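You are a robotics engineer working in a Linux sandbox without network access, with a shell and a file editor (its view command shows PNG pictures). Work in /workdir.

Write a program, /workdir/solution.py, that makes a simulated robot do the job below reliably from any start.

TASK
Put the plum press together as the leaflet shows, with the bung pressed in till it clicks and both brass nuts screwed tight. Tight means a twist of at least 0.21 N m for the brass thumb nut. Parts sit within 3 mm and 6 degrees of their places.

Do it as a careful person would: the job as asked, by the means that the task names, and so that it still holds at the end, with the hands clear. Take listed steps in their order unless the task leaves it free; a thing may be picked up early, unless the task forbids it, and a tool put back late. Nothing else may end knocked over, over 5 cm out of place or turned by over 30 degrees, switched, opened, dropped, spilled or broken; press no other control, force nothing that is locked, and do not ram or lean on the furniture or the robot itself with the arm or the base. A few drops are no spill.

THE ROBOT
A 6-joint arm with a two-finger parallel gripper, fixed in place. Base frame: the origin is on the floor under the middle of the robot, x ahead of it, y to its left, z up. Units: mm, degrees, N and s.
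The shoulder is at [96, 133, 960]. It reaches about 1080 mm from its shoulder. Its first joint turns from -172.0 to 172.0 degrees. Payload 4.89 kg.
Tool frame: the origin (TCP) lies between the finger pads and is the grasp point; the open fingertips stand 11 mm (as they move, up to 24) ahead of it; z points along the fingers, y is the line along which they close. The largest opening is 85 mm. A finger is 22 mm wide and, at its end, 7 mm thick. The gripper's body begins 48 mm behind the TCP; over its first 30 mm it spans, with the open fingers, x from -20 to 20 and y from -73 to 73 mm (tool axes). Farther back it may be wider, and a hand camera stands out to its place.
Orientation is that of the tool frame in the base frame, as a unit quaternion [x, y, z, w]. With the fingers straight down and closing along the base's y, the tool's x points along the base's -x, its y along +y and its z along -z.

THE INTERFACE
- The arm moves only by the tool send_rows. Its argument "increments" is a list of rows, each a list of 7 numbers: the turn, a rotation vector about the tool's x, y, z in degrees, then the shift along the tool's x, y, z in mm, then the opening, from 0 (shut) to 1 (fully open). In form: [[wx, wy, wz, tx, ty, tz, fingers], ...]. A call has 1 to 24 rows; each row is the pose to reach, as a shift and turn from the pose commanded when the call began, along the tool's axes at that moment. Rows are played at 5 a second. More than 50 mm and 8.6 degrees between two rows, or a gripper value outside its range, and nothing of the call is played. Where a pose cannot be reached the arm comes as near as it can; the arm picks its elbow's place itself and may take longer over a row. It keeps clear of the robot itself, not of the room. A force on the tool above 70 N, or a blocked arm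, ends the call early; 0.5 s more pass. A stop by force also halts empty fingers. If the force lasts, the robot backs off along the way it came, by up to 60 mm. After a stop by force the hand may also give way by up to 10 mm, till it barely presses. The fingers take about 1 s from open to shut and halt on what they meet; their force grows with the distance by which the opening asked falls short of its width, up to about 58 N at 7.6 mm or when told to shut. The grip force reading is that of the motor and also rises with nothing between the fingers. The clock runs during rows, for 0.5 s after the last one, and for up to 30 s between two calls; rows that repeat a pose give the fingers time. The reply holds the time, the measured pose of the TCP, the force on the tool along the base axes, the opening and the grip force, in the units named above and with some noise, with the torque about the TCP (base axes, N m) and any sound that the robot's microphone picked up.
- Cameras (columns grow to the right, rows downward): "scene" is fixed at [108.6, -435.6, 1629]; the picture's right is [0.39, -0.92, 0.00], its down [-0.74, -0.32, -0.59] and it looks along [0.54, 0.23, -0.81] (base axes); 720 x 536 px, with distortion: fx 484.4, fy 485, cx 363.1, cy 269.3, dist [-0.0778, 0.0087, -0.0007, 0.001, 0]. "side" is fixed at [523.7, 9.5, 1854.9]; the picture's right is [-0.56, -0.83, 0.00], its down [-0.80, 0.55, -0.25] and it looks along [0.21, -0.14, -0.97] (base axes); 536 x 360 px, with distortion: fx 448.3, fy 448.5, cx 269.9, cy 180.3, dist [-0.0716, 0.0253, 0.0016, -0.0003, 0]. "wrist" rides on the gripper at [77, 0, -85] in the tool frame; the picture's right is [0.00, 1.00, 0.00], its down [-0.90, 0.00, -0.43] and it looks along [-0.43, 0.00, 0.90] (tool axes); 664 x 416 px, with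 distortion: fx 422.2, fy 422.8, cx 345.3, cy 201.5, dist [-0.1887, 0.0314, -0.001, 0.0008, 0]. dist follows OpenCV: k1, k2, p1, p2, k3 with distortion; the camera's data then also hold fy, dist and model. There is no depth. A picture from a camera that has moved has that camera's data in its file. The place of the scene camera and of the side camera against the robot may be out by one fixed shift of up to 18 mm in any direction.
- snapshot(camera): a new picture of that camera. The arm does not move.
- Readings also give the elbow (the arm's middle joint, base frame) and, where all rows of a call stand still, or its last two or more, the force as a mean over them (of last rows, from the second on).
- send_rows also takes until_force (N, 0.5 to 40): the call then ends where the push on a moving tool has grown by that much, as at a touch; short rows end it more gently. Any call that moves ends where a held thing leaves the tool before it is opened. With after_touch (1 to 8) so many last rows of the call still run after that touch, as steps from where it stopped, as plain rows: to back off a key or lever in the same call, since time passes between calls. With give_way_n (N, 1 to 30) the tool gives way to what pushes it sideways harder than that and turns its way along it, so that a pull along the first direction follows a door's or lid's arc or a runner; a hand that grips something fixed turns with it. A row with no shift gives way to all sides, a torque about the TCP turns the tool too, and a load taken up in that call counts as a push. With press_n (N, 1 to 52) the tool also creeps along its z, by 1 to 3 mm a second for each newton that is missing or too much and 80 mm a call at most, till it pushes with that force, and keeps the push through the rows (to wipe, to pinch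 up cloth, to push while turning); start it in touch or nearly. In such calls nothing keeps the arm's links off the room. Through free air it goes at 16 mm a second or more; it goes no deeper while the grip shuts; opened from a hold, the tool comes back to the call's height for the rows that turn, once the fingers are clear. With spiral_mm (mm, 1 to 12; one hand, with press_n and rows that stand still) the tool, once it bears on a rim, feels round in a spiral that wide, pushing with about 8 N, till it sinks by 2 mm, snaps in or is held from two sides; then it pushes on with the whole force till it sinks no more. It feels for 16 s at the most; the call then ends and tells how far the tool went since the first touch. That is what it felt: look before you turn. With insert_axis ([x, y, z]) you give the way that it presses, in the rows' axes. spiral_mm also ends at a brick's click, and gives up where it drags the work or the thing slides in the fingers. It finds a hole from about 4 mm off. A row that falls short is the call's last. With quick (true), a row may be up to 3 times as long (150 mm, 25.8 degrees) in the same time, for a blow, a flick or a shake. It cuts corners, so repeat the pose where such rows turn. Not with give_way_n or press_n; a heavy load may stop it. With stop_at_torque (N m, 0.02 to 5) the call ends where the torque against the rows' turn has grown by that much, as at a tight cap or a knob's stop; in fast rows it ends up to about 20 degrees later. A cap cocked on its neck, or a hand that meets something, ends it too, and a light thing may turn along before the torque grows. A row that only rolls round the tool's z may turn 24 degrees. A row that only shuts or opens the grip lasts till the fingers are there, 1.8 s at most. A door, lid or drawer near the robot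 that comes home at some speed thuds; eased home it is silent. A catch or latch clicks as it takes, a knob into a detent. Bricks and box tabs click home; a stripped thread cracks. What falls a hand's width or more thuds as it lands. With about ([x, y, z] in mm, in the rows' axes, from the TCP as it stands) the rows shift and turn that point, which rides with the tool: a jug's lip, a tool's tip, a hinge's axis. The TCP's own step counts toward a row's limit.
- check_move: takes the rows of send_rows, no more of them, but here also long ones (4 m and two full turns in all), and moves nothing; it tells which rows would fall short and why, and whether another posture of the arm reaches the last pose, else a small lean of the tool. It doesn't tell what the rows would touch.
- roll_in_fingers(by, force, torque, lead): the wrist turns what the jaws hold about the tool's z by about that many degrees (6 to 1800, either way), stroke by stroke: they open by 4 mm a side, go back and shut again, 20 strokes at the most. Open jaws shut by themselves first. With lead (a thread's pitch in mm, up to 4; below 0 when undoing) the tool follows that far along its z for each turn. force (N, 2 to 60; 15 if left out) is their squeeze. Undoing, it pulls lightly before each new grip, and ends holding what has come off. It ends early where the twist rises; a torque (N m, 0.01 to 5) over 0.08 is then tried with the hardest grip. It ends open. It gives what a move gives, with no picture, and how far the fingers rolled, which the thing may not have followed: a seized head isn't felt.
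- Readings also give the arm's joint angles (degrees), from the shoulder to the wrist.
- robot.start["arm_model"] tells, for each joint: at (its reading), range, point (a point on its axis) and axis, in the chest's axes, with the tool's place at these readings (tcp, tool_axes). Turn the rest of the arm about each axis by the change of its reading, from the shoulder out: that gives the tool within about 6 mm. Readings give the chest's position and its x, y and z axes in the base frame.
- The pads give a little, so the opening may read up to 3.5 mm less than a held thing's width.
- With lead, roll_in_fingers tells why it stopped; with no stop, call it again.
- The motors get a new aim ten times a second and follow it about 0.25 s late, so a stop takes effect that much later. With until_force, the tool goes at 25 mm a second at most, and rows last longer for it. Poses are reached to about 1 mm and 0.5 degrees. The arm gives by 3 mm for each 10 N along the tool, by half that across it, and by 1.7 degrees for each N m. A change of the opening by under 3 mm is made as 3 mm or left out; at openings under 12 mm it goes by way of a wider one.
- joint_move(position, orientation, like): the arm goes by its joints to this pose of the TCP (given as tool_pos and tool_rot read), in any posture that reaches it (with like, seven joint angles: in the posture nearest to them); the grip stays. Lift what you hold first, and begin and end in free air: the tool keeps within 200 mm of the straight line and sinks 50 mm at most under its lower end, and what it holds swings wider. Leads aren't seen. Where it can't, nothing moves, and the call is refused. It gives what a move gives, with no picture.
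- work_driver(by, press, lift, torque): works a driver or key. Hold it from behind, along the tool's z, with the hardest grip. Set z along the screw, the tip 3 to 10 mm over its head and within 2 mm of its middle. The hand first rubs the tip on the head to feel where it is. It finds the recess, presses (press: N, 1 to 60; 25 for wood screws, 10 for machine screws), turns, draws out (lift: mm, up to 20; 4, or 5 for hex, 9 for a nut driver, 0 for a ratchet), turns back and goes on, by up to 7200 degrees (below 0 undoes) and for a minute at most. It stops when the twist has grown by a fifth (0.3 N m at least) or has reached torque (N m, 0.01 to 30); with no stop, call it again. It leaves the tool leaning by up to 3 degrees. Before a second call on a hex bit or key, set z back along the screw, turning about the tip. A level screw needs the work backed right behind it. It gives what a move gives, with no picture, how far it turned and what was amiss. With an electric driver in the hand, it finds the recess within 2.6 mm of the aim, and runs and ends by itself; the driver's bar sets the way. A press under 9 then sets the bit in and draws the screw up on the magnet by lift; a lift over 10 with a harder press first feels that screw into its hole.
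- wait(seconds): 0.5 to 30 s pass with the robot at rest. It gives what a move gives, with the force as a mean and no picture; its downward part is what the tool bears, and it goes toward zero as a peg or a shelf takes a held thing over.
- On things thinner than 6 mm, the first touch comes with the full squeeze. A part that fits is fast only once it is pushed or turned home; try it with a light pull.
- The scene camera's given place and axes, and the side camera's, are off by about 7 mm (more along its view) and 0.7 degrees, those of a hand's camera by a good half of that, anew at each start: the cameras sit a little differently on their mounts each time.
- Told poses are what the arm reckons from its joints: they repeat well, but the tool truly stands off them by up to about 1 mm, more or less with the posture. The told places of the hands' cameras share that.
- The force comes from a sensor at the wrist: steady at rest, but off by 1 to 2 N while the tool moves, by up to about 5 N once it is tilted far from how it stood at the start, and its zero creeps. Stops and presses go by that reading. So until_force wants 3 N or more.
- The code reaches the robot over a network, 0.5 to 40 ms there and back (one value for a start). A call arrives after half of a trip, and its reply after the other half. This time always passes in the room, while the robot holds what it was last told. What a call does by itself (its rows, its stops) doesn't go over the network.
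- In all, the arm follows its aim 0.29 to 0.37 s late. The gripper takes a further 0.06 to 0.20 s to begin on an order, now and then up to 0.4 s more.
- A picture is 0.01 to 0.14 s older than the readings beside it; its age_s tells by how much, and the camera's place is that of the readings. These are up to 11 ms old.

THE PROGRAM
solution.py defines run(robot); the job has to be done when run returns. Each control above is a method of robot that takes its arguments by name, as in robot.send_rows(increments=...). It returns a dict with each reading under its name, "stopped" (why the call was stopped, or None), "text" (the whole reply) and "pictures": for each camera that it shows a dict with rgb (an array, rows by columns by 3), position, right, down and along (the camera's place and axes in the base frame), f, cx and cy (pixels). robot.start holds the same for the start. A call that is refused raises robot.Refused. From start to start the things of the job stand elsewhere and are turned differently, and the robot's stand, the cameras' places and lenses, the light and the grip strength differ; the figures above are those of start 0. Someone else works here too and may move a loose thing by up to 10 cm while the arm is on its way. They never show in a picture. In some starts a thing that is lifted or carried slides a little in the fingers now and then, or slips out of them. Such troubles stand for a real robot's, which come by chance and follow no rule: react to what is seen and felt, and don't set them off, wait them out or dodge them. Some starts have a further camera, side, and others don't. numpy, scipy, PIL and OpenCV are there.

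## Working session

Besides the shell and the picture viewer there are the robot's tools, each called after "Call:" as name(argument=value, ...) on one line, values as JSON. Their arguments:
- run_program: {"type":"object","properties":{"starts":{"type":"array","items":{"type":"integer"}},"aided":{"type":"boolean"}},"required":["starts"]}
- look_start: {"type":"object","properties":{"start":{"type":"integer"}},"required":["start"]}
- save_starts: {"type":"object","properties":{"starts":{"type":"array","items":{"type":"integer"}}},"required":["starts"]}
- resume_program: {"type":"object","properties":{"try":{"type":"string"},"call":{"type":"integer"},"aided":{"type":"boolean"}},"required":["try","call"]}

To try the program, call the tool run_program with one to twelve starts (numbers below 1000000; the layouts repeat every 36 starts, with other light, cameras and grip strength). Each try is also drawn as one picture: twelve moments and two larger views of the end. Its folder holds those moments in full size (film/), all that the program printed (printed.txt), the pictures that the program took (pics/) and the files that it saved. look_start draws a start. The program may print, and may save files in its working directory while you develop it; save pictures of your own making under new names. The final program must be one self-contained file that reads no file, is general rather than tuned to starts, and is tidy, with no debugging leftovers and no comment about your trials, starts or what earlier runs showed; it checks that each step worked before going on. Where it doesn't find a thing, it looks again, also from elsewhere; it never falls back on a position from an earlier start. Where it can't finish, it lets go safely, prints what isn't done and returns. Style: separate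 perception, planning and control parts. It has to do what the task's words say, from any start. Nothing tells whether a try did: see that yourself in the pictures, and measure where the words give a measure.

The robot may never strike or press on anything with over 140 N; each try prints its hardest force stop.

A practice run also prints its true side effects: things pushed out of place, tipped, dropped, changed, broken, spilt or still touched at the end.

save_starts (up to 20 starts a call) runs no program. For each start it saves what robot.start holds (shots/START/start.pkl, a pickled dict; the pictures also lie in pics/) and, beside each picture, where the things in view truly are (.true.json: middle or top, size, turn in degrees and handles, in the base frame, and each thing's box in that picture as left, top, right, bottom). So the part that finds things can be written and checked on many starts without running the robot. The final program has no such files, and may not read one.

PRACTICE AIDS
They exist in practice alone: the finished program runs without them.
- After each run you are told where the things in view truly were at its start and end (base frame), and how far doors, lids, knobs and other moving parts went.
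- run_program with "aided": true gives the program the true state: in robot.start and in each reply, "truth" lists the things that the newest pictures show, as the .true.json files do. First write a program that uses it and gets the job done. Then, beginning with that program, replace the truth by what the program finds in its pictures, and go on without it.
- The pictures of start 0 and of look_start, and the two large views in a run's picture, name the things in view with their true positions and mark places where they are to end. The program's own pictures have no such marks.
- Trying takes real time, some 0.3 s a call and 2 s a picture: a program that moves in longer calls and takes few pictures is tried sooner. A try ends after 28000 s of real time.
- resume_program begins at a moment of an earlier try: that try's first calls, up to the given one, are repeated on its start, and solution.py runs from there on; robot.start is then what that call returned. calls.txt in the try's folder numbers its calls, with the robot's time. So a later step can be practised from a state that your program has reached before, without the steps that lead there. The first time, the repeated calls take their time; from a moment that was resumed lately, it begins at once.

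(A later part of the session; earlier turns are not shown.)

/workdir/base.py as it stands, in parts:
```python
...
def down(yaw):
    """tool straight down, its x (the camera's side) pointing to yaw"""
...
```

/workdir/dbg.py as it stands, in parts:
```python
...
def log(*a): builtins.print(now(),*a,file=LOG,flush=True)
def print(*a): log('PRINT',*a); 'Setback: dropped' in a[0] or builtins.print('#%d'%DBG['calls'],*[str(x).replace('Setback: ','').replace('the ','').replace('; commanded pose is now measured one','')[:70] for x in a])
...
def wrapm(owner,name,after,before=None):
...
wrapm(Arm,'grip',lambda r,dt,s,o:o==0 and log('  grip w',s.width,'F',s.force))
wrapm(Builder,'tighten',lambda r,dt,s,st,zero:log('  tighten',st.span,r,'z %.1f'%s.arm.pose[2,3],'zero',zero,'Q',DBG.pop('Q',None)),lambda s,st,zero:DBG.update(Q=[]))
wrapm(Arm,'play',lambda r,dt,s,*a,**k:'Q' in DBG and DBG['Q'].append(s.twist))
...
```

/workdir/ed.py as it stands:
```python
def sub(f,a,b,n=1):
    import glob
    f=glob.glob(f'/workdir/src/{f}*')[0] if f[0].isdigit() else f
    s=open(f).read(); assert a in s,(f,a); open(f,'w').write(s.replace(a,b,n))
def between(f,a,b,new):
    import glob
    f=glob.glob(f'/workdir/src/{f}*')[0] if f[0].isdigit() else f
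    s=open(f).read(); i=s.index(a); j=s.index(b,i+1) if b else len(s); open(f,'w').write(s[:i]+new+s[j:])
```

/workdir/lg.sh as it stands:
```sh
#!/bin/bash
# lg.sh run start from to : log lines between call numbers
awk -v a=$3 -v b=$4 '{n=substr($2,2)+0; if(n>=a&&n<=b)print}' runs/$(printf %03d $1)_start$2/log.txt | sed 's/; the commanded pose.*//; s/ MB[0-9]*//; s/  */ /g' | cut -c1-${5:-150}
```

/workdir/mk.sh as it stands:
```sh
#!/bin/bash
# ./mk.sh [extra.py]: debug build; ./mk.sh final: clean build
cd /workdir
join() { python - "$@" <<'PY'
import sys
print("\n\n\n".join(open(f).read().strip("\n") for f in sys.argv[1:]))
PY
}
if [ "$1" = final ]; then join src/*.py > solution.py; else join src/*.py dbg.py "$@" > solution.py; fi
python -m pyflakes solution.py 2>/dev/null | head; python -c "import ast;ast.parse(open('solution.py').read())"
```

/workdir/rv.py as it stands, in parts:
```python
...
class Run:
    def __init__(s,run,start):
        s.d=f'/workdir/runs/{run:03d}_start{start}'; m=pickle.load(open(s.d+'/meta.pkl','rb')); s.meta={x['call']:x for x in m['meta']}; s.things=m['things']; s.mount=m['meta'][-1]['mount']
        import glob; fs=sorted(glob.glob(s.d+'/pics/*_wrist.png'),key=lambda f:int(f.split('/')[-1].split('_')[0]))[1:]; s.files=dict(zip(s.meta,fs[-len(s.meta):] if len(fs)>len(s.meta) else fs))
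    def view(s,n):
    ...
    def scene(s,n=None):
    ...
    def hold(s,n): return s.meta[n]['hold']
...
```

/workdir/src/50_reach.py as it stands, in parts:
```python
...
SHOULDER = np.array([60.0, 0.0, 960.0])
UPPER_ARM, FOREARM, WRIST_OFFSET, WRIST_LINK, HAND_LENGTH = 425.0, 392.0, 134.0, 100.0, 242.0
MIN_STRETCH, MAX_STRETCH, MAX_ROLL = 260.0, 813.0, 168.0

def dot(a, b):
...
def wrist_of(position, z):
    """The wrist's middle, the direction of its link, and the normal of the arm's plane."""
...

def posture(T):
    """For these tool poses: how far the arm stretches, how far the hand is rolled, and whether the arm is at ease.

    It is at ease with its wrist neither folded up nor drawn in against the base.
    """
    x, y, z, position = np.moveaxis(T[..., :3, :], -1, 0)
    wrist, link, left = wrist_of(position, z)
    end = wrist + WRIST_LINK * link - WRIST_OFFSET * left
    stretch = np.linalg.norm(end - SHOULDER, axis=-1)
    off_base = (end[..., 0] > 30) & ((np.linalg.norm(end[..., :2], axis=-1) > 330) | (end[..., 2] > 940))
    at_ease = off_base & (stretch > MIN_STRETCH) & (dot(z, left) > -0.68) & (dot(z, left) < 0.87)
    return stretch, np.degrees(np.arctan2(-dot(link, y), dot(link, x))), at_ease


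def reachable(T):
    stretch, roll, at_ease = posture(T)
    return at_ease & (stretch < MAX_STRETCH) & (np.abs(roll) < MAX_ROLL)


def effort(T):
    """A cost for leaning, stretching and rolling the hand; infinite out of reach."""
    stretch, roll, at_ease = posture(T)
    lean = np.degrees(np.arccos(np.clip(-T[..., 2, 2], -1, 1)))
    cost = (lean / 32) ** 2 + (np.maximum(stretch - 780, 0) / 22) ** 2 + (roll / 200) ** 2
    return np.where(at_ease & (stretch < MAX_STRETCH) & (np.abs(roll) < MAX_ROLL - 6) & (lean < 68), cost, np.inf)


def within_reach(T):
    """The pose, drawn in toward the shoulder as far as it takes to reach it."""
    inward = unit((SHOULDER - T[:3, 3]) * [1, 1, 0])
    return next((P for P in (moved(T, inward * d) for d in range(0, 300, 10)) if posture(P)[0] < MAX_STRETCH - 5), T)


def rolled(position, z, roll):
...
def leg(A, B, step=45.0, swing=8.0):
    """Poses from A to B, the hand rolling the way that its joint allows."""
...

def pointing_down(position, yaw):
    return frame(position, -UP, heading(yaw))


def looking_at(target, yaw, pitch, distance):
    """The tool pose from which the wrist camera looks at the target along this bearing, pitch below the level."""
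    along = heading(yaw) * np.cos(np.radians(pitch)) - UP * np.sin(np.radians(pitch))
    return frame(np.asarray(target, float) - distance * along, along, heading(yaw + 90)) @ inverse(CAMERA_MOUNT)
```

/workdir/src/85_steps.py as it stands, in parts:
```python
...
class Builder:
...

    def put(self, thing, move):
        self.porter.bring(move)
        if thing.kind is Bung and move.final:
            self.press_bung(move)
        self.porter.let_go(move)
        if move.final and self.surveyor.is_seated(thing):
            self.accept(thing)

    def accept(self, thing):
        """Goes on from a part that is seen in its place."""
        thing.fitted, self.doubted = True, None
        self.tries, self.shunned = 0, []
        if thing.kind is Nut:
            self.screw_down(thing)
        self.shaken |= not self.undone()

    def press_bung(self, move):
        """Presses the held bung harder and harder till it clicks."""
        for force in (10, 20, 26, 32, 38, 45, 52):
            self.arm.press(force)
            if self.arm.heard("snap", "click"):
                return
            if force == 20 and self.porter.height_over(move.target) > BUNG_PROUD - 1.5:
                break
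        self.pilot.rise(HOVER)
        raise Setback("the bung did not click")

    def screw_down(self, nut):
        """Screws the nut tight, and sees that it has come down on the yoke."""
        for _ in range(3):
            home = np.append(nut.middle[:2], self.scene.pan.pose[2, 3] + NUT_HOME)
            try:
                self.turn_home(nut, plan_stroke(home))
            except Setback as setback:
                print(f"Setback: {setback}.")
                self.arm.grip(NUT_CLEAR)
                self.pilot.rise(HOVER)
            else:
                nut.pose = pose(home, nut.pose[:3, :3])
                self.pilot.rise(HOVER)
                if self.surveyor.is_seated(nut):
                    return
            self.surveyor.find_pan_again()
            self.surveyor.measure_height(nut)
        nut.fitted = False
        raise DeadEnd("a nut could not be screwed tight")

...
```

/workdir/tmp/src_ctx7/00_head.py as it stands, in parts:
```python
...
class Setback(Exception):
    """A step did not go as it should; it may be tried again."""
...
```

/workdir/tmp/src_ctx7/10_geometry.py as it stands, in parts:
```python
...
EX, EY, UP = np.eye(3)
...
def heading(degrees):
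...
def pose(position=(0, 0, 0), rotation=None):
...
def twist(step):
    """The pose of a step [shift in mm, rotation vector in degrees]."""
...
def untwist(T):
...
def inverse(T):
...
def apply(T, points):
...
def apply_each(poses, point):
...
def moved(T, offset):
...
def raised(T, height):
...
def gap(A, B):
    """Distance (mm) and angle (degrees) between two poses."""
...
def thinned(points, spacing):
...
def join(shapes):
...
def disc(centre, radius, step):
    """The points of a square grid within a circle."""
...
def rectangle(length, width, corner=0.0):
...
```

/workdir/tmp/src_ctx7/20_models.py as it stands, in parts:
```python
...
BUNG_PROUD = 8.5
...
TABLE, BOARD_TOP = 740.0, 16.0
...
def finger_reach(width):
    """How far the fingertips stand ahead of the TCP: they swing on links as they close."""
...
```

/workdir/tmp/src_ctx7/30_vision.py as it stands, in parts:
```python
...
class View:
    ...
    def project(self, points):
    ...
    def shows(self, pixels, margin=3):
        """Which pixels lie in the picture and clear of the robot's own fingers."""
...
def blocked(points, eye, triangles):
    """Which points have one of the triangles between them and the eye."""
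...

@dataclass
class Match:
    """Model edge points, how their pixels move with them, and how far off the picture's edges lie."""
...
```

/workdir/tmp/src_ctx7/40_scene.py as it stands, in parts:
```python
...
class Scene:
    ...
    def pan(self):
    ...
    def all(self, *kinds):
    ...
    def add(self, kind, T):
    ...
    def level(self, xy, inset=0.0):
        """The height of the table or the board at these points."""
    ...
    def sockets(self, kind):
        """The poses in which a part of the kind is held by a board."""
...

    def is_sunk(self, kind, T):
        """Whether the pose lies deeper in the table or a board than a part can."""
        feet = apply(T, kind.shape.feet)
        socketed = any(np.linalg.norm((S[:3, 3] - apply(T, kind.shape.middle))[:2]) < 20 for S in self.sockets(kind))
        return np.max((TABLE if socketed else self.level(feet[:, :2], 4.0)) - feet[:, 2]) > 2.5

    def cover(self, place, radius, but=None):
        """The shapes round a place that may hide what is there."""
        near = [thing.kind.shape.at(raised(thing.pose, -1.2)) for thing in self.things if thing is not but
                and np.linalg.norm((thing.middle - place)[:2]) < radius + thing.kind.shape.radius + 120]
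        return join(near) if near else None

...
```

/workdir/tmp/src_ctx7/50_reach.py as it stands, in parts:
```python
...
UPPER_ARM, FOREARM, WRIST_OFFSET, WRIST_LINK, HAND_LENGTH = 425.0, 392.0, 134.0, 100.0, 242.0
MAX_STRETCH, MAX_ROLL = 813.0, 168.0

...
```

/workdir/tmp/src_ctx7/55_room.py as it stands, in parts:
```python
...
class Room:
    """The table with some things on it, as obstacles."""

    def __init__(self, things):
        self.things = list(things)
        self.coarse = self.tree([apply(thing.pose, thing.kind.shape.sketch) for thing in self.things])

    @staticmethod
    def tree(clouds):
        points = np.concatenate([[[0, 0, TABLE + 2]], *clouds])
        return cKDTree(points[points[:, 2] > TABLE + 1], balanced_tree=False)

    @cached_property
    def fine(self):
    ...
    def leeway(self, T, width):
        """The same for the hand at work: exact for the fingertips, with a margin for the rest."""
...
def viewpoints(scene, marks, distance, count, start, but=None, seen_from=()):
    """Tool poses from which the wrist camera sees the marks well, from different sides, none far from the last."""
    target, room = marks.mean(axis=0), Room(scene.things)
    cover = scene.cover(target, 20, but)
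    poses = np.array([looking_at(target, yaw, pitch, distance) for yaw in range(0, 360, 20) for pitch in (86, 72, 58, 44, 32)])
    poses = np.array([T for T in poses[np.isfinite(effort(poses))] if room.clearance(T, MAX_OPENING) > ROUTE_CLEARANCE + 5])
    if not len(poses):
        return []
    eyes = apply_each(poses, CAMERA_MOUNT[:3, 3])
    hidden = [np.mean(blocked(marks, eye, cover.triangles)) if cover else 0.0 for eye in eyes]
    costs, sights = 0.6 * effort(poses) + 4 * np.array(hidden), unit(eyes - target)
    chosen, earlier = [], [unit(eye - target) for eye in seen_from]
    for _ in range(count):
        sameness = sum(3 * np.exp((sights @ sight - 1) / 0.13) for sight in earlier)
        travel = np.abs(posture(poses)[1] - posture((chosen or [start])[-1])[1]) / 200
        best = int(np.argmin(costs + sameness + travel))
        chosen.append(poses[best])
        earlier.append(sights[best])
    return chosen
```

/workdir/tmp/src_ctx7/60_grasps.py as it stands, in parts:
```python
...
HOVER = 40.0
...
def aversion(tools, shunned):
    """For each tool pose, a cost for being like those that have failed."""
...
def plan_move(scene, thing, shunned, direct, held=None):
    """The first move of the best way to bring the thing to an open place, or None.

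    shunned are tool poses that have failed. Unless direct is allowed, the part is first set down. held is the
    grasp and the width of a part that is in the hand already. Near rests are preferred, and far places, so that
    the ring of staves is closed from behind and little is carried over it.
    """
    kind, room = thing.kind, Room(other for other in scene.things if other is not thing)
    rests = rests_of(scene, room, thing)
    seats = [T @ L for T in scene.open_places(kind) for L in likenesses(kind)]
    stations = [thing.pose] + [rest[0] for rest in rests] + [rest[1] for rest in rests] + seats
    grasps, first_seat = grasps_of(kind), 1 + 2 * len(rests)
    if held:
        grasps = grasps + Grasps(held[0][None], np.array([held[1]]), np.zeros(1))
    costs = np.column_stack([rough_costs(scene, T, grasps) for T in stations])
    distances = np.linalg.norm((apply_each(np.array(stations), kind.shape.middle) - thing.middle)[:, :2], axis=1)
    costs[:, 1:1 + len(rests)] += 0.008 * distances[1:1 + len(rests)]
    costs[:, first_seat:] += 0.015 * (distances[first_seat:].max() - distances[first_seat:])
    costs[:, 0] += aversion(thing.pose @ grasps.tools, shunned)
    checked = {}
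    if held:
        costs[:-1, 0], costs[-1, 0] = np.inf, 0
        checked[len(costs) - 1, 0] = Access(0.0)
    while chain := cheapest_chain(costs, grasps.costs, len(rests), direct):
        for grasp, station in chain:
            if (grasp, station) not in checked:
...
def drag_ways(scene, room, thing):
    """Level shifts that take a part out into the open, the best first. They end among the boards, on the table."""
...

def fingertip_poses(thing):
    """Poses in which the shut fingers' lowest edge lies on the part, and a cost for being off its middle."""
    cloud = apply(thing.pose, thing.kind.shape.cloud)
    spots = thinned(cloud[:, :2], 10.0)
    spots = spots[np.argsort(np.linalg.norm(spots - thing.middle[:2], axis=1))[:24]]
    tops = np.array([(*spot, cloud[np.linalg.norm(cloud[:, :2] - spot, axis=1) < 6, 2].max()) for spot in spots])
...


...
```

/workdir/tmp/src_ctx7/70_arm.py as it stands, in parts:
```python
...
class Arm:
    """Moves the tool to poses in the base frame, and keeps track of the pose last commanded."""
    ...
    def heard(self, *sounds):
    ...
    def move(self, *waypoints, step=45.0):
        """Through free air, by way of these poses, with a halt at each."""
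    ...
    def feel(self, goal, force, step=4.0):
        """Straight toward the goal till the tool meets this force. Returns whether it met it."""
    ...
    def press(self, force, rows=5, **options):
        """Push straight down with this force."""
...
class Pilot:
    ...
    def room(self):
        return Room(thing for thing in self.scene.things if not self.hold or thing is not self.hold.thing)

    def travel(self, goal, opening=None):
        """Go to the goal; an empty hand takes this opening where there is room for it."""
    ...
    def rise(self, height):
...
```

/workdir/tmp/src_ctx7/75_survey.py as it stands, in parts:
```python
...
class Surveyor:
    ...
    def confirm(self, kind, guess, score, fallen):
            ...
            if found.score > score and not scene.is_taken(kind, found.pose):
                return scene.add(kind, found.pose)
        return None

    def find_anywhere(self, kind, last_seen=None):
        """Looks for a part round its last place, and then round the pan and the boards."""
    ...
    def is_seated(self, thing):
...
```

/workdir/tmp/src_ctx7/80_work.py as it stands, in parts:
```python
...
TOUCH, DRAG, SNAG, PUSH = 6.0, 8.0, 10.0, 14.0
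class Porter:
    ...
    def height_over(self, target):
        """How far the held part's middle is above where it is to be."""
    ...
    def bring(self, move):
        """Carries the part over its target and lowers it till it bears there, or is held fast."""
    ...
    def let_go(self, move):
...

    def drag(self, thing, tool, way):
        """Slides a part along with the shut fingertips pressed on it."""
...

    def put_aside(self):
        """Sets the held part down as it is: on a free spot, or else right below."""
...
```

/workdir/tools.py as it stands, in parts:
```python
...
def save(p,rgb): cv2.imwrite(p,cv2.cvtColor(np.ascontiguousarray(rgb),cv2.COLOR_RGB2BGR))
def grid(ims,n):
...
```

```bash
cd /workdir; cat > tmp/e1.py <<'EOF'
import sys; sys.path.insert(0,'/workdir')
from ed import *
between('50','def posture(T):','def within_reach(T):','''def posture(T):
    """For these tool poses: how far the arm stretches, how far the hand is rolled, and the arm's room to spare.

    The room falls below 0 where the wrist is folded up or drawn in against the base; 1 is a fair margin.
    """
    x, y, z, position = np.moveaxis(T[..., :3, :], -1, 0)
    wrist, link, left = wrist_of(position, z)
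    end = wrist + WRIST_LINK * link - WRIST_OFFSET * left
    stretch = np.linalg.norm(end - SHOULDER, axis=-1)
    fold = np.degrees(np.arccos(np.clip(dot(z, left), -1, 1)))
    off_base = np.maximum(np.linalg.norm(end[..., :2], axis=-1) - 310, end[..., 2] - 920)
    spare = np.min([(138 - fold) / 6, (fold - 24) / 6, off_base / 20, (end[..., 0] - 10) / 20, (stretch - 245) / 15], 0)
    return stretch, np.degrees(np.arctan2(-dot(link, y), dot(link, x))), spare


def reachable(T):
    stretch, roll, spare = posture(T)
    return (spare > 0) & (stretch < MAX_STRETCH) & (np.abs(roll) < MAX_ROLL)


def effort(T):
    """A cost for leaning, stretching and rolling the hand; infinite out of easy reach."""
    stretch, roll, spare = posture(T)
    lean = np.degrees(np.arccos(np.clip(-T[..., 2, 2], -1, 1)))
    cost = (lean / 32) ** 2 + (np.maximum(stretch - 780, 0) / 22) ** 2 + (roll / 200) ** 2
    return np.where((spare > 1) & (stretch < MAX_STRETCH) & (np.abs(roll) < MAX_ROLL - 6) & (lean < 68), cost, np.inf)


''')
sub('50','MIN_STRETCH, MAX_STRETCH, MAX_ROLL = 260.0, 813.0, 168.0','MAX_STRETCH, MAX_ROLL = 813.0, 168.0')
between('50','def pointing_down','def looking_at','')

# settle
between('40','    def is_sunk(self, kind, T):','    def cover(self','''    def is_socketed(self, kind, T):
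        return any(np.linalg.norm((S[:3, 3] - apply(T, kind.shape.middle))[:2]) < 20 for S in self.sockets(kind))

    def is_sunk(self, kind, T):
        """Whether the pose lies deeper in the table or a board than a part can."""
        feet = apply(T, kind.shape.feet)
        return np.max((TABLE if self.is_socketed(kind, T) else self.level(feet[:, :2], 4.0)) - feet[:, 2]) > 2.5

    def settled(self, kind, T):
        """The pose right by this one in which the part rests on the table or a board by itself, if there is one."""
        middle, feet, tips = apply(T, kind.shape.middle), apply(T, kind.shape.feet), disc((0, 0), 4, 0.25)
        lifts = np.max(self.level(feet[:, :2]) - feet[:, 2] - np.radians(tips) @ (feet - middle)[:, :2].T, axis=1)
        best = np.argmin(lifts + 0.03 * np.linalg.norm(tips, axis=1))
        if abs(lifts[best]) > 2 or np.linalg.norm(tips[best]) > 3.5:
            return T
        return pose(middle) @ twist([0, 0, lifts[best], tips[best, 1], -tips[best, 0], 0]) @ pose(-middle) @ T

''')
sub('75','''                return scene.add(kind, found.pose)
        return None

    def find_anywhere''','''                return scene.add(kind, scene.settled(kind, found.pose))
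        return None

    def find_anywhere''')

# rests that were used already
sub('60','''    distances = np.linalg.norm((apply_each(np.array(stations), kind.shape.middle) - thing.middle)[:, :2], axis=1)
    costs[:, 1:1 + len(rests)] += 0.008 * distances[1:1 + len(rests)]
''','''    middles = apply_each(np.array(stations), kind.shape.middle)
    distances = np.linalg.norm((middles - thing.middle)[:, :2], axis=1)
    used = sum(np.exp(-np.linalg.norm(middles - T[:3, 3], axis=1) / 50) for T in shunned)
    costs[:, 1:1 + len(rests)] += (0.008 * distances + used)[1:1 + len(rests)]
''')

# fingertips on a part
between('60','def fingertip_poses(thing):','@dataclass\nclass Stroke','''def fingertip_poses(room, thing, shunned=()):
    """Poses in which the shut fingers' lowest edge lies on the part: the easiest and nearest to its middle first."""
    cloud = apply(thing.pose, thing.kind.shape.cloud)
    spots = np.vstack([thing.middle[:2], thinned(cloud[:, :2], 10.0)])
    spots = spots[cKDTree(cloud[:, :2]).query(spots)[0] < 3]
    spots = spots[np.argsort(np.linalg.norm(spots - thing.middle[:2], axis=1))[:24]]
    tops = np.array([(*spot, cloud[np.linalg.norm(cloud[:, :2] - spot, axis=1) < 6, 2].max()) for spot in spots])
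    tip = np.column_stack([rectangle(22, 14), np.full(4, finger_reach(0))])
    poses = []
    for z in [-UP] + [heading(yaw) * slope - UP for yaw in range(0, 360, 45) for slope in (0.3, 0.7)]:
        for roll in range(-150, 151, 30):
            R = rolled(thing.middle, z, roll)[:3, :3]
            lowest = np.average(tip @ R.T, axis=0, weights=np.exp(-(tip @ R[2] - (tip @ R[2]).min())))
            poses += [pose(top - lowest, R) for top in tops]
    poses, offsets = np.array(poses), np.linalg.norm(spots - thing.middle[:2], axis=1)
    costs = np.resize(offsets / 8, len(poses)) + effort(poses) + aversion(poses, shunned)
    return (T for T in poses[np.argsort(costs)[:np.isfinite(costs).sum()]]
            if all(room.leeway(raised(T, height), 0) > 2 for height in (0, 15, HOVER)))


def plan_drag(scene, thing, shunned):
    """For a part that cannot be grasped: a pose of the shut hand on it and a shift to slide it by, or None."""
    room = scene_without(scene, thing)
    for way, T in product(drag_ways(scene, room, thing)[:6], islice(fingertip_poses(room, thing, shunned), 20)):
        path = leg(T, moved(T, way), 8.0) + [moved(T, way + HOVER * UP)]
        if all(reachable(P) and room.leeway(P, 0) > 2 for P in path):
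            return T, way
    return None


def plan_push(scene, thing):
    """The pose of the shut hand on top of a part, for pressing it down."""
    for T in fingertip_poses(scene_without(scene, thing), thing):
        return T
    raise Setback(f"the {thing.kind.name}'s top is out of reach")


''')
sub('60','room = scene_without(scene, thing)','room = Room(scene, thing)')
sub('60','scene_without(scene, thing)','Room(scene, thing)')
sub('60','Room(other for other in scene.things if other is not thing)','Room(scene, thing)')
sub('55','''    """The table with some things on it, as obstacles."""

    def __init__(self, things):
        self.things = list(things)
''','''    """The table and the things on it, but for one, as obstacles."""

    def __init__(self, scene, but=None):
        self.things = [thing for thing in scene.things if thing is not but]
''')
sub('55','Room(scene.things)','Room(scene)')
sub('70','return Room(thing for thing in self.scene.things if not self.hold or thing is not self.hold.thing)','return Room(self.scene, self.hold and self.hold.thing)')
EOF
python tmp/e1.py; grep -n "Room(" src/* dbg.py *.py | grep -v solution | head -20
```

```text
src/55_room.py:83:    target, room = marks.mean(axis=0), Room(scene)
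src/60_grasps.py:219:    kind, room = thing.kind, Room(scene, thing)
src/60_grasps.py:294:    room = Room(scene, thing)
src/60_grasps.py:304:    for T in fingertip_poses(Room(scene, thing), thing):
src/70_arm.py:120:        return Room(self.scene, self.hold and self.hold.thing)
```

```bash
cd /workdir; cat > tmp/e1.py <<'EOF'
import sys; sys.path.insert(0,'/workdir')
from ed import *
between('85','    def put(self, thing, move):','    def accept(self','''    def put(self, thing, move):
        self.porter.bring(move)
        if thing.kind is Bung and move.final:
            self.press_bung(thing, move)
        else:
            self.porter.let_go(move)
        if move.final and self.surveyor.is_seated(thing):
            self.accept(thing)

''')
between('85','    def press_bung(self, move):','    def screw_down','''    def press_bung(self, bung, move):
        """Starts the held bung in its hole, lets go, and presses on its top till it clicks."""
        clicked = self.clicks((10, 20))
        if not clicked and self.porter.height_over(move.target) > BUNG_PROUD - 1.5:
            self.pilot.rise(HOVER)
            raise Setback("the bung does not go into its hole")
        self.porter.let_go(move)
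        if not clicked:
            clicked = self.porter.touch(plan_push(self.scene, bung)) and self.clicks((20, 30, 38, 45, 52))
            self.pilot.rise(HOVER)
        if not clicked:
            raise Setback("the bung did not click")

    def clicks(self, forces):
        """Presses down with one force after the other. Returns as soon as there is a click."""
        for force in forces:
            self.arm.press(force)
            if self.arm.heard("snap", "click"):
                return True
        return False

''')
between('80','    def drag(self, thing, tool, way):','    def put_aside','''    def touch(self, tool):
        """Lowers the shut fingertips to this pose. Returns whether they met something."""
        self.pilot.travel(raised(tool, HOVER), 0)
        return self.arm.feel(raised(tool, -4), TOUCH)

    def drag(self, thing, tool, way):
        """Slides a part along with the shut fingertips pressed on it."""
        arm = self.arm
        if self.touch(tool) and gap(arm.pose, tool)[0] < 6:
            arm.press(DRAG)
            start = arm.pose
            arm.feel(moved(arm.aim, way), PUSH)
            thing.pose = moved(thing.pose, (arm.pose - start)[:3, 3])
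        self.pilot.rise(HOVER)

''')
sub('dbg.py',"wrapm(Builder,'tighten'","""def _move(s,*w,**k):
    try: return _move0(s,*w,**k)
    except Setback as e:
        if 'short' in str(e): log('  SHORT',untwist(inverse(s.pose)@w[-1]),w[-1][:3,3],lean(w[-1]),posture(w[-1]),s.reply['text'][:300].replace('\\n',' | '))
        raise
_move0=Arm.move; Arm.move=_move
wrapm(Builder,'tighten'""")
EOF
python tmp/e1.py; ./mk.sh; for s in 17 18 13; do echo == $s; ./lg.sh 24 $s 0 100000 200 | grep -a "cand stave\|PLAN stave\|DRAG\|PRINT\|grip w" | wc -l; done; ./lg.sh 24 17 108 100000 175 | grep -a "cand stave\|PLAN\|DRAG\|PRINT" | grep -av "t0 final" | head -50
```

```text
== 17
147
== 18
200
== 13
99
 439.5 #214 PLAN stave [ 856. -134. 787.] t1 final [ 792. -375. 801.] w8 lean 1/0 acc 0.0/0.0 1s
 518.2 #257 PRINT DROP stave [ 807. -135. 926.] r236
 518.2 #257 PRINT Setback: dropped.
 530.0 #264 cand stave v 260,262,264 (0.37 n250 741.1 -166.1 762.1 y45 t90) (0.36 n248 749.6 -174.4 762.0 y45 t90) (0.36 n244 760.0 -185.0 762.0 y45 t90) 5.4s
 544.2 #270 PLAN stave [ 771. -196. 762.] t90 final [ 771. -323. 801.] w8 lean 59/36 acc 0.1/0.9 3s
 563.0 #279 PRINT Setback: the fingers missed the stave.
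 576.0 #286 cand stave v 282,284,286 (0.41 n287 756.5 -182.7 762.0 y45 t90) (0.40 n291 750.1 -176.3 762.0 y45 t90) (0.38 n292 738.5 -164.7 761.9 y45 t90) 4.6s
 576.0 #286 PLAN stave [ 787. -213. 762.] t90 final [ 771. -323. 801.] w8 lean 62/36 acc 0.2/0.9 3s
 602.4 #295 PRINT Setback: the fingers missed the stave.
 614.6 #302 cand stave v 298,300,302 (0.38 n286 757.4 -183.7 761.6 y45 t90) (0.38 n291 748.1 -174.5 761.8 y45 t90) (0.36 n282 765.6 -191.6 761.1 y46 t90) 4.5s
 614.6 #302 PLAN stave [ 788. -214. 762.] t90 rest [ 817. -173. 786.] w8 lean 54/48 acc 0.0/0.0 3s
 635.0 #310 PRINT Setback: the fingers missed the stave.
 647.6 #317 cand stave v 313,315,317 (0.35 n269 763.8 -190.6 759.1 y45 t90) (0.35 n277 770.6 -197.4 759.2 y45 t90) (0.34 n282 755.6 -182.4 759.1 y45 t90) 4.8s
 647.6 #317 PLAN stave [ 794. -221. 759.] t90 rest [ 817. -173. 786.] w8 lean 53/60 acc 0.2/0.0 4s
 673.3 #326 PRINT Setback: the fingers missed the stave.
 684.2 #334 cand stave v 330,332,334 (0.37 n296 757.5 -188.3 761.1 y45 t90) (0.37 n294 765.9 -196.7 761.2 y46 t90) (0.33 n199 762.6 -183.4 753.5 y44 t89) 5.4s
 684.2 #334 PLAN stave [ 788. -218. 761.] t90 final [ 771. -323. 801.] w8 lean 58/42 acc 0.0/0.0 4s
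 705.0 #342 PRINT Setback: the fingers missed the stave.
 716.9 #349 cand stave v 345,347,349 (0.39 n288 757.7 -184.0 761.5 y45 t90) (0.38 n292 750.7 -177.1 761.7 y45 t90) (0.38 n283 765.4 -191.7 761.5 y45 t90) 4.8s
 716.9 #349 PLAN stave [ 788. -214. 762.] t90 rest [ 817. -173. 786.] w8 lean 53/48 acc 0.0/0.0 7s
 740.8 #357 PRINT Setback: the fingers missed the stave.
 753.2 #364 cand stave v 360,362,364 (0.34 n295 747.1 -189.7 771.3 y47 t91) (0.34 n287 751.7 -184.5 763.7 y45 t90) (0.34 n292 755.1 -197.4 771.2 y47 t91) 5.2s
 769.3 #372 cand stave v 366,368,370,372 (0.57 n188 742.7 -224.6 744.0 y46 t90) (0.50 n187 803.6 -284.5 745.4 y-134 t90) (0.55 n106 669.4 -413.8 851.0 y-145 t83) 92.1s
 808.6 #378 cand stave v 374,376,378 (0.54 n293 742.3 -224.4 745.6 y46 t90) (0.49 n294 803.9 -284.0 743.7 y-134 t90) (0.34 n300 800.6 -279.8 749.9 y-131 t93) 7.2s
 808.6 #378 PLAN stave none 1s
 808.6 #378 DRAG stave [ 773. -254. 746.] (array([-49., 49., 0.]), 0) 0s
 842.1 #390 cand stave v 386,388,390 (0.55 n291 742.8 -224.5 745.9 y46 t90) (0.45 n293 803.5 -284.2 746.2 y-134 t90) (0.36 n285 809.5 -291.0 753.7 y-134 t90) 6.8s
 842.1 #390 PLAN stave none 1s
 842.1 #390 DRAG stave [ 773. -254. 746.] (array([-49., 49., 0.]), 17) 0s
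 876.2 #402 cand stave v 397,399,402 (0.53 n306 803.8 -283.6 743.6 y-134 t90) (0.53 n306 742.3 -224.9 743.5 y46 t90) (0.40 n296 810.3 -289.8 743.5 y-134 t90) 7.6s
 876.2 #402 PLAN stave [ 773. -254. 744.] t90 rest [ 844. -176. 760.] w22 lean 0/0 acc 0.1/0.1 11s
 936.1 #426 cand stave v 422,424,426 (0.72 n307 864.8 -139.5 759.9 y-30 t90) (0.72 n307 822.4 -213.1 759.8 y150 t90) (0.52 n309 870.3 -129.8 760.0 y-30 t90) 3.6s
 936.1 #426 PLAN stave [ 844. -176. 760.] t90 rest [ 891. -169. 786.] w22 lean 36/54 acc 0.8/0.0 1s
 985.9 #450 cand stave v 446,448,450 (0.59 n164 890.8 -168.6 743.9 y-134 t0) (0.58 n164 891.1 -169.2 828.9 y-134 t180) (0.38 n222 890.8 -168.7 754.4 y46 t0) 4.7s
1029.6 #473 PRINT Setback: the fingers missed the stave.
1039.2 #480 cand stave v 476,478,480 (0.62 n159 781.7 -138.1 744.5 y-135 t7) (0.42 n203 780.9 -137.4 753.5 y-135 t7) (0.35 n234 780.4 -136.4 763.0 y-135 t7) 5.6s
1039.2 #480 PLAN stave [ 778. -134. 787.] t7 final [ 772. -323. 801.] w8 lean 9/6 acc 0.0/0.0 1s
1074.4 #498 PLAN hoop [1100. -135. 759.] t10 final [ 746. -363. 838.] w17 lean 32/42 acc 0.0/0.0 2s
1094.7 #507 PRINT DROP hoop [ 746. -363. 898.] r0
1094.7 #507 PRINT Setback: dropped.
1106.3 #514 PLAN hoop [ 750. -358. 837.] t0 rest [ 851. -155. 764.] w17 lean 0/0 acc 0.0/0.0 3s
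1183.4 #557 cand stave v 553,555,557 (0.28 n134 748.7 -410.4 757.5 y3 t4) (0.19 n196 748.3 -409.7 769.1 y3 t4) (0.12 n219 726.7 -423.6 785.6 y34 t42) 6.7s
1200.3 #565 cand stave v 559,561,563,565 (0.66 n69 625.9 -513.8 768.0 y-39 t90) (0.59 n74 619.1 -522.2 768.1 y-39 t90) (0.45 n154 716.6 -326.3 769.5 y41 t1) 122.8s
1243.9 #572 cand stave v 567,569,572 (0.41 n294 580.8 -564.9 806.0 y140 t90) (0.40 n290 570.2 -578.0 805.7 y141 t90) (0.39 n292 633.4 -501.3 795.0 y-38 t91) 10.2s
1264.2 #578 PLAN stave none 9s
1264.2 #578 DRAG stave [ 608. -532. 806.] (array([ 68., -18., 0.]), 0) 0s
1293.5 #590 cand stave v 586,588,590 (0.42 n276 637.1 -492.8 791.9 y-39 t90) (0.42 n258 628.9 -502.9 791.9 y-38 t90) (0.40 n278 642.4 -486.1 791.8 y-39 t90) 7.4s
1293.5 #590 PLAN stave none 16s
1293.5 #590 DRAG stave [ 610. -526. 792.] (array([ 68., -18., 0.]), 0) 0s
1339.5 #601 cand stave v 597,599,601 (0.42 n290 637.2 -492.5 791.4 y-39 t90) (0.42 n280 630.2 -501.1 791.5 y-39 t90) (0.41 n293 642.7 -485.6 791.4 y-39 t90) 7.8s
```

```bash
cd /workdir; export OMP_NUM_THREADS=1; python rv.py 24 17 282 284 286 374 -g 2 -k stave
```

```text
(no output)
```

View /workdir/tmp/a.png

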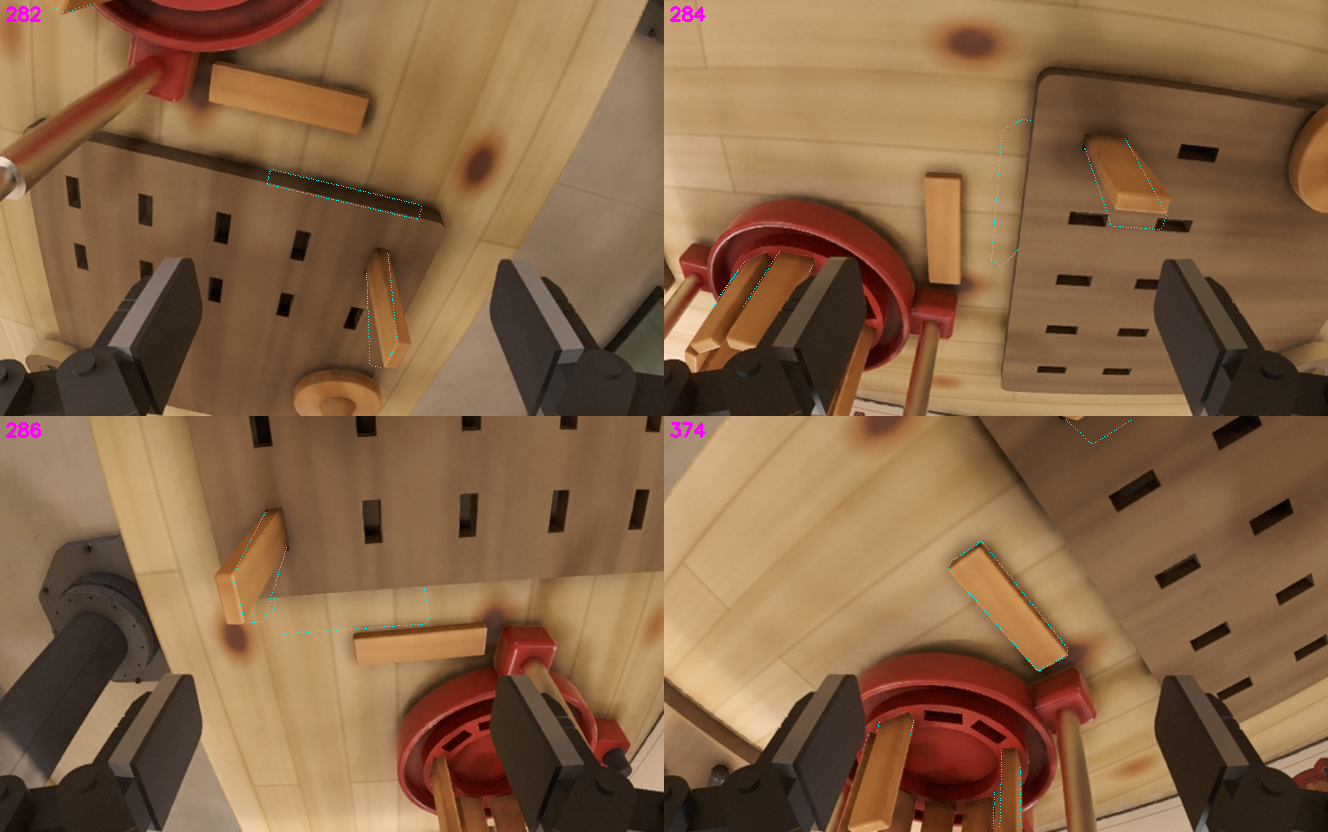

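```bash
cd /workdir; export OMP_NUM_THREADS=1; ls runs | awk -F_ '{print $1}' | uniq -c | tr '\n' ' '; du -sh runs; df -h /workdir | tail -1; cat > tmp/t7.py <<'EOF'
import sys; sys.path.insert(0,'/workdir')
from rv import *
import glob,re,os
seen=set()
def chroma(v):
    t=np.log(cv2.GaussianBlur(v.rgb,(0,0),1.0).astype(np.float32)+8); return np.dstack([t[...,0]-t[...,1],t[...,1]-t[...,2],t.mean(2)])
def at(v,c,pts,cover):
    pts=pts[~blocked(pts,v.eye,cover.triangles)]; px=v.project(pts); px=px[v.shows(px)].round().astype(int); return c[px[:,1],px[:,0]]
for d in sorted(glob.glob('/workdir/runs/0*_start*'),reverse=True):
    run,st=map(int,re.findall(r'\d+',d.split('/')[-1]))
    if st in seen or not os.path.exists(d+'/meta.pkl'): continue
    try: r=Run(run,st)
    except Exception: continue
    ks=[k for k,m in r.meta.items() if sum(t[0]=='stave' for t in m['things'])==10]
    if not ks or min(r.meta)>10: continue
    seen.add(st); sc=r.scene(ks[0]); cov=join([t.kind.shape.at(raised(t.pose,-1)) for t in sc.things])
    S,Tp,Tb,Rk=[],[],[],[]
    for n in [k for k in r.meta if k<ks[0]][-8:]:
        v=r.view(n); c=chroma(v)
        for t in sc.all(Stave):
            S.append(at(v,c,apply(t.pose,[(x,y,z) for x in(-6,0,6) for y in(-4.4,4.4) for z in (30,45,60,75)]),cov))
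            Tp.append(at(v,c,apply(t.pose,[(x,0,85.3) for x in(-5,0,5)]),cov))
        g=disc(sc.pan.middle,230,12); g=g[(sc.level(g,-8)==TABLE)&(np.linalg.norm(g-sc.pan.middle[:2],axis=1)>120)]
        Tb.append(at(v,c,np.column_stack([g,np.full(len(g),TABLE)]),cov))
        Rk.append(at(v,c,apply(sc.all(Rack)[0].pose,np.column_stack([disc((-50,0),70,10),np.full(len(disc((-50,0),70,10)),16.5)])),cov))
    f=lambda a:'%.2f %.2f %.1f (%.2f %.2f)'%(*np.median(np.concatenate(a),0),*(np.subtract(*np.percentile(np.concatenate(a),[84,16],axis=0))/2)[:2])
    print(run,st,'side',f(S),'top',f(Tp),'| table',f(Tb),'rack',f(Rk)[:13])
EOF
python tmp/t7.py
```

```text
      1 002       1 004       1 005       1 006       1 007       1 008       1 009       1 010       1 011       1 012       1 013       6 014       1 015       4 016       8 017       8 018       8 019       1 020       1 021       1 022       1 023       8 024       1 025       1 026       1 027 2.9G	runs
/dev/vda        252G  4.5G   77G   6% /
24 2 side 0.43 0.58 4.4 (0.07 0.09) top 0.22 0.45 5.0 (0.04 0.08) | table 0.11 0.26 5.1 (0.06 0.09) rack 0.21 0.30 4.7
24 18 side 0.55 0.66 4.2 (0.07 0.09) top 0.34 0.55 4.9 (0.05 0.10) | table 0.22 0.38 4.9 (0.04 0.08) rack 0.33 0.40 4.4
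24 17 side 0.58 0.71 4.2 (0.08 0.09) top 0.37 0.58 4.9 (0.03 0.07) | table 0.26 0.41 4.9 (0.06 0.12) rack 0.37 0.45 4.4
24 16 side 0.47 0.60 4.4 (0.07 0.10) top 0.23 0.40 5.1 (0.02 0.06) | table 0.11 0.22 5.2 (0.04 0.07) rack 0.23 0.28 4.7
24 15 side 0.54 0.65 4.2 (0.06 0.09) top 0.35 0.56 4.8 (0.05 0.07) | table 0.21 0.37 5.0 (0.05 0.08) rack 0.34 0.38 4.4
24 14 side 0.54 0.69 4.2 (0.06 0.08) top 0.30 0.52 4.9 (0.03 0.08) | table 0.18 0.31 5.0 (0.04 0.08) rack 0.30 0.38 4.5
24 13 side 0.46 0.58 4.4 (0.05 0.07) top 0.28 0.48 5.0 (0.04 0.07) | table 0.13 0.28 5.2 (0.03 0.07) rack 0.24 0.29 4.6
24 12 side 0.49 0.63 4.2 (0.06 0.08) top 0.28 0.52 4.9 (0.03 0.08) | table 0.13 0.30 5.0 (0.03 0.07) rack 0.26 0.34 4.4
19 35 side 0.49 0.65 4.3 (0.06 0.09) top 0.29 0.51 4.9 (0.04 0.08) | table 0.16 0.32 5.0 (0.05 0.09) rack 0.32 0.40 4.5
19 34 side 0.53 0.65 4.4 (0.06 0.08) top 0.28 0.45 5.0 (0.04 0.10) | table 0.16 0.27 5.1 (0.05 0.08) rack 0.29 0.33 4.6
19 33 side 0.48 0.58 4.2 (0.06 0.08) top 0.27 0.45 4.9 (0.03 0.08) | table 0.14 0.25 5.0 (0.05 0.08) rack 0.27 0.31 4.5
19 31 side 0.37 0.55 4.4 (0.12 0.17) top 0.27 0.37 4.7 (0.11 0.13) | table 0.15 0.31 5.1 (0.03 0.06) rack 0.27 0.37 4.5
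19 30 side 0.60 0.69 4.0 (0.07 0.10) top 0.39 0.60 4.7 (0.03 0.06) | table 0.24 0.38 4.8 (0.05 0.08) rack 0.37 0.39 4.2
19 29 side 0.42 0.65 4.5 (0.07 0.10) top 0.20 0.43 5.2 (0.02 0.05) | table 0.09 0.25 5.2 (0.03 0.06) rack 0.21 0.32 4.8
19 28 side 0.50 0.69 4.3 (0.07 0.07) top 0.31 0.60 4.9 (0.04 0.16) | table 0.18 0.41 5.0 (0.04 0.08) rack 0.33 0.44 4.4
19 27 side 0.47 0.61 4.1 (0.07 0.09) top 0.28 0.52 4.8 (0.03 0.08) | table 0.13 0.30 4.9 (0.04 0.07) rack 0.26 0.34 4.3
18 8 side 0.49 0.64 4.2 (0.06 0.08) top 0.27 0.52 4.8 (0.03 0.07) | table 0.14 0.33 4.9 (0.04 0.08) rack 0.26 0.35 4.4
18 7 side 0.51 0.64 4.2 (0.06 0.10) top 0.31 0.54 4.9 (0.04 0.12) | table 0.18 0.35 5.0 (0.05 0.09) rack 0.29 0.38 4.5
18 3 side 0.44 0.61 4.0 (0.05 0.07) top 0.30 0.57 4.7 (0.05 0.07) | table 0.17 0.43 4.7 (0.05 0.07) rack 0.24 0.33 4.2
18 24 side 0.54 0.67 4.3 (0.06 0.07) top 0.35 0.60 4.9 (0.07 0.18) | table 0.22 0.41 5.0 (0.05 0.08) rack 0.33 0.39 4.5
18 23 side 0.46 0.58 4.0 (0.07 0.08) top 0.30 0.51 4.7 (0.03 0.06) | table 0.14 0.31 4.8 (0.05 0.07) rack 0.25 0.31 4.2
18 19 side 0.46 0.63 4.2 (0.05 0.07) top 0.30 0.55 4.9 (0.04 0.08) | table 0.16 0.38 4.9 (0.04 0.08) rack 0.25 0.34 4.4
18 11 side 0.50 0.64 4.5 (0.06 0.08) top 0.26 0.52 5.2 (0.05 0.09) | table 0.14 0.32 5.3 (0.05 0.08) rack 0.26 0.36 4.8
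18 10 side 0.44 0.67 4.2 (0.07 0.09) top 0.18 0.49 5.0 (0.03 0.10) | table 0.06 0.30 5.1 (0.04 0.08) rack 0.20 0.37 4.5
17 9 side 0.44 0.59 4.2 (0.06 0.10) top 0.22 0.39 4.9 (0.06 0.10) | table 0.10 0.21 5.0 (0.03 0.06) rack 0.24 0.31 4.6
17 6 side 0.50 0.57 4.2 (0.07 0.08) top 0.31 0.46 4.9 (0.03 0.08) | table 0.17 0.28 5.0 (0.04 0.07) rack 0.30 0.30 4.4
17 5 side 0.53 0.68 4.0 (0.05 0.08) top 0.30 0.56 4.7 (0.06 0.13) | table 0.16 0.35 4.8 (0.05 0.09) rack 0.28 0.37 4.3
17 4 side 0.48 0.66 4.3 (0.07 0.08) top 0.25 0.48 5.0 (0.06 0.14) | table 0.15 0.32 5.1 (0.05 0.09) rack 0.28 0.37 4.6
17 1 side 0.49 0.59 4.2 (0.07 0.10) top 0.30 0.50 4.9 (0.06 0.13) | table 0.19 0.37 4.9 (0.05 0.08) rack 0.28 0.31 4.4
17 0 side 0.51 0.62 4.3 (0.05 0.08) top 0.30 0.49 4.9 (0.07 0.13) | table 0.17 0.32 5.0 (0.04 0.07) rack 0.29 0.30 4.5
```

```bash
cd /workdir; export OMP_NUM_THREADS=1; cat > tmp/t8.py <<'EOF'
import sys; sys.path.insert(0,'/workdir')
from rv import *
def tones(v):
    t=np.log(cv2.GaussianBlur(v.rgb,(0,0),1.0).astype(np.float32)+8); return np.dstack([t[...,0]-t[...,1],t[...,1]-t[...,2],t.mean(2)])
def table(r,ns):
    sc=r.scene(min(k for k,m in r.meta.items() if sum(t[0]=='stave' for t in m['things'])==10)); out=[]
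    g=disc(sc.pan.middle,230,8); g=g[(sc.level(g,-8)==TABLE)&(np.linalg.norm(g-sc.pan.middle[:2],axis=1)>120)]; g=np.column_stack([g,np.full(len(g),TABLE)])
    for n in ns:
        v=r.view(n); px=v.project(g); px=px[v.shows(px)].round().astype(int); out.append(tones(v)[px[:,1],px[:,0]])
    print([np.round(np.median(o,0),2).tolist() for o in out if len(o)>50])
    return np.median(np.concatenate(out),0)
ims=[]
for run,st,ns in ((24,17,(282,567)),(24,18,(540,)),(24,12,(221,)),(18,3,(300,)),(19,29,(300,))):
    r=Run(run,st); ks=list(r.meta); ref=table(r,ks[:5]+ks[10:60:12])
    for n in ns:
        n=min(ks,key=lambda k:abs(k-n)); v=r.view(n); d=tones(v)-ref
        m=(d[...,0]+d[...,1]>0.19+0.4*np.maximum(-d[...,2],0))&(d[...,0]<0.6)&(d[...,0]>0.05)&(d[...,1]>0.4*d[...,0])
        im=v.rgb.copy(); im[m]=im[m]*0.5+np.array([0,127,127]); ims.append(im[::1,::1])
save('/workdir/tmp/a.png',cv2.resize(grid(ims,2),None,fx=0.85,fy=0.85,interpolation=cv2.INTER_AREA))
EOF
python tmp/t8.py
```

```text
[[0.23999999463558197, 0.3700000047683716, 4.920000076293945], [0.23999999463558197, 0.3700000047683716, 5.010000228881836], [0.25, 0.3400000035762787, 4.980000019073486], [0.25999999046325684, 0.41999998688697815, 4.860000133514404], [0.25999999046325684, 0.4099999964237213, 4.840000152587891], [0.25999999046325684, 0.4399999976158142, 4.980000019073486], [0.20999999344348907, 0.33000001311302185, 5.230000019073486], [0.1899999976158142, 0.23000000417232513, 5.099999904632568], [0.20000000298023224, 0.25999999046325684, 5.190000057220459]]
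[[0.20999999344348907, 0.3700000047683716, 5.0], [0.20999999344348907, 0.3499999940395355, 4.96999979019165], [0.20999999344348907, 0.36000001430511475, 4.96999979019165], [0.23000000417232513, 0.38999998569488525, 4.849999904632568], [0.2199999988079071, 0.3700000047683716, 4.900000095367432], [0.20000000298023224, 0.3199999928474426, 5.050000190734863], [0.23000000417232513, 0.4099999964237213, 4.820000171661377], [0.23000000417232513, 0.30000001192092896, 4.809999942779541], [0.23000000417232513, 0.4000000059604645, 4.880000114440918]]
[[0.12999999523162842, 0.28999999165534973, 5.059999942779541], [0.11999999731779099, 0.28999999165534973, 5.099999904632568], [0.14000000059604645, 0.3199999928474426, 5.010000228881836], [0.14000000059604645, 0.28999999165534973, 4.829999923706055], [0.12999999523162842, 0.30000001192092896, 4.929999828338623], [0.12999999523162842, 0.28999999165534973, 4.980000019073486], [0.11999999731779099, 0.2800000011920929, 4.929999828338623], [0.1599999964237213, 0.3199999928474426, 4.789999961853027], [0.1599999964237213, 0.36000001430511475, 4.880000114440918], [0.15000000596046448, 0.3499999940395355, 5.039999961853027]]
[[0.1599999964237213, 0.4099999964237213, 4.75], [0.14000000059604645, 0.3799999952316284, 4.869999885559082], [0.17000000178813934, 0.4099999964237213, 4.760000228881836], [0.17000000178813934, 0.4399999976158142, 4.650000095367432], [0.18000000715255737, 0.4300000071525574, 4.730000019073486], [0.10999999940395355, 0.3400000035762787, 4.960000038146973], [0.14000000059604645, 0.38999998569488525, 4.829999923706055], [0.1899999976158142, 0.41999998688697815, 4.559999942779541], [0.17000000178813934, 0.41999998688697815, 4.639999866485596], [0.20999999344348907, 0.4000000059604645, 4.389999866485596]]
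[[0.10000000149011612, 0.25, 5.260000228881836], [0.07999999821186066, 0.2199999988079071, 5.349999904632568], [0.09000000357627869, 0.25, 5.199999809265137], [0.10000000149011612, 0.25, 5.170000076293945], [0.09000000357627869, 0.23999999463558197, 5.320000171661377], [0.09000000357627869, 0.2199999988079071, 5.260000228881836], [0.15000000596046448, 0.3499999940395355, 4.889999866485596], [0.10999999940395355, 0.2800000011920929, 5.239999771118164], [0.10000000149011612, 0.25999999046325684, 5.199999809265137]]
```

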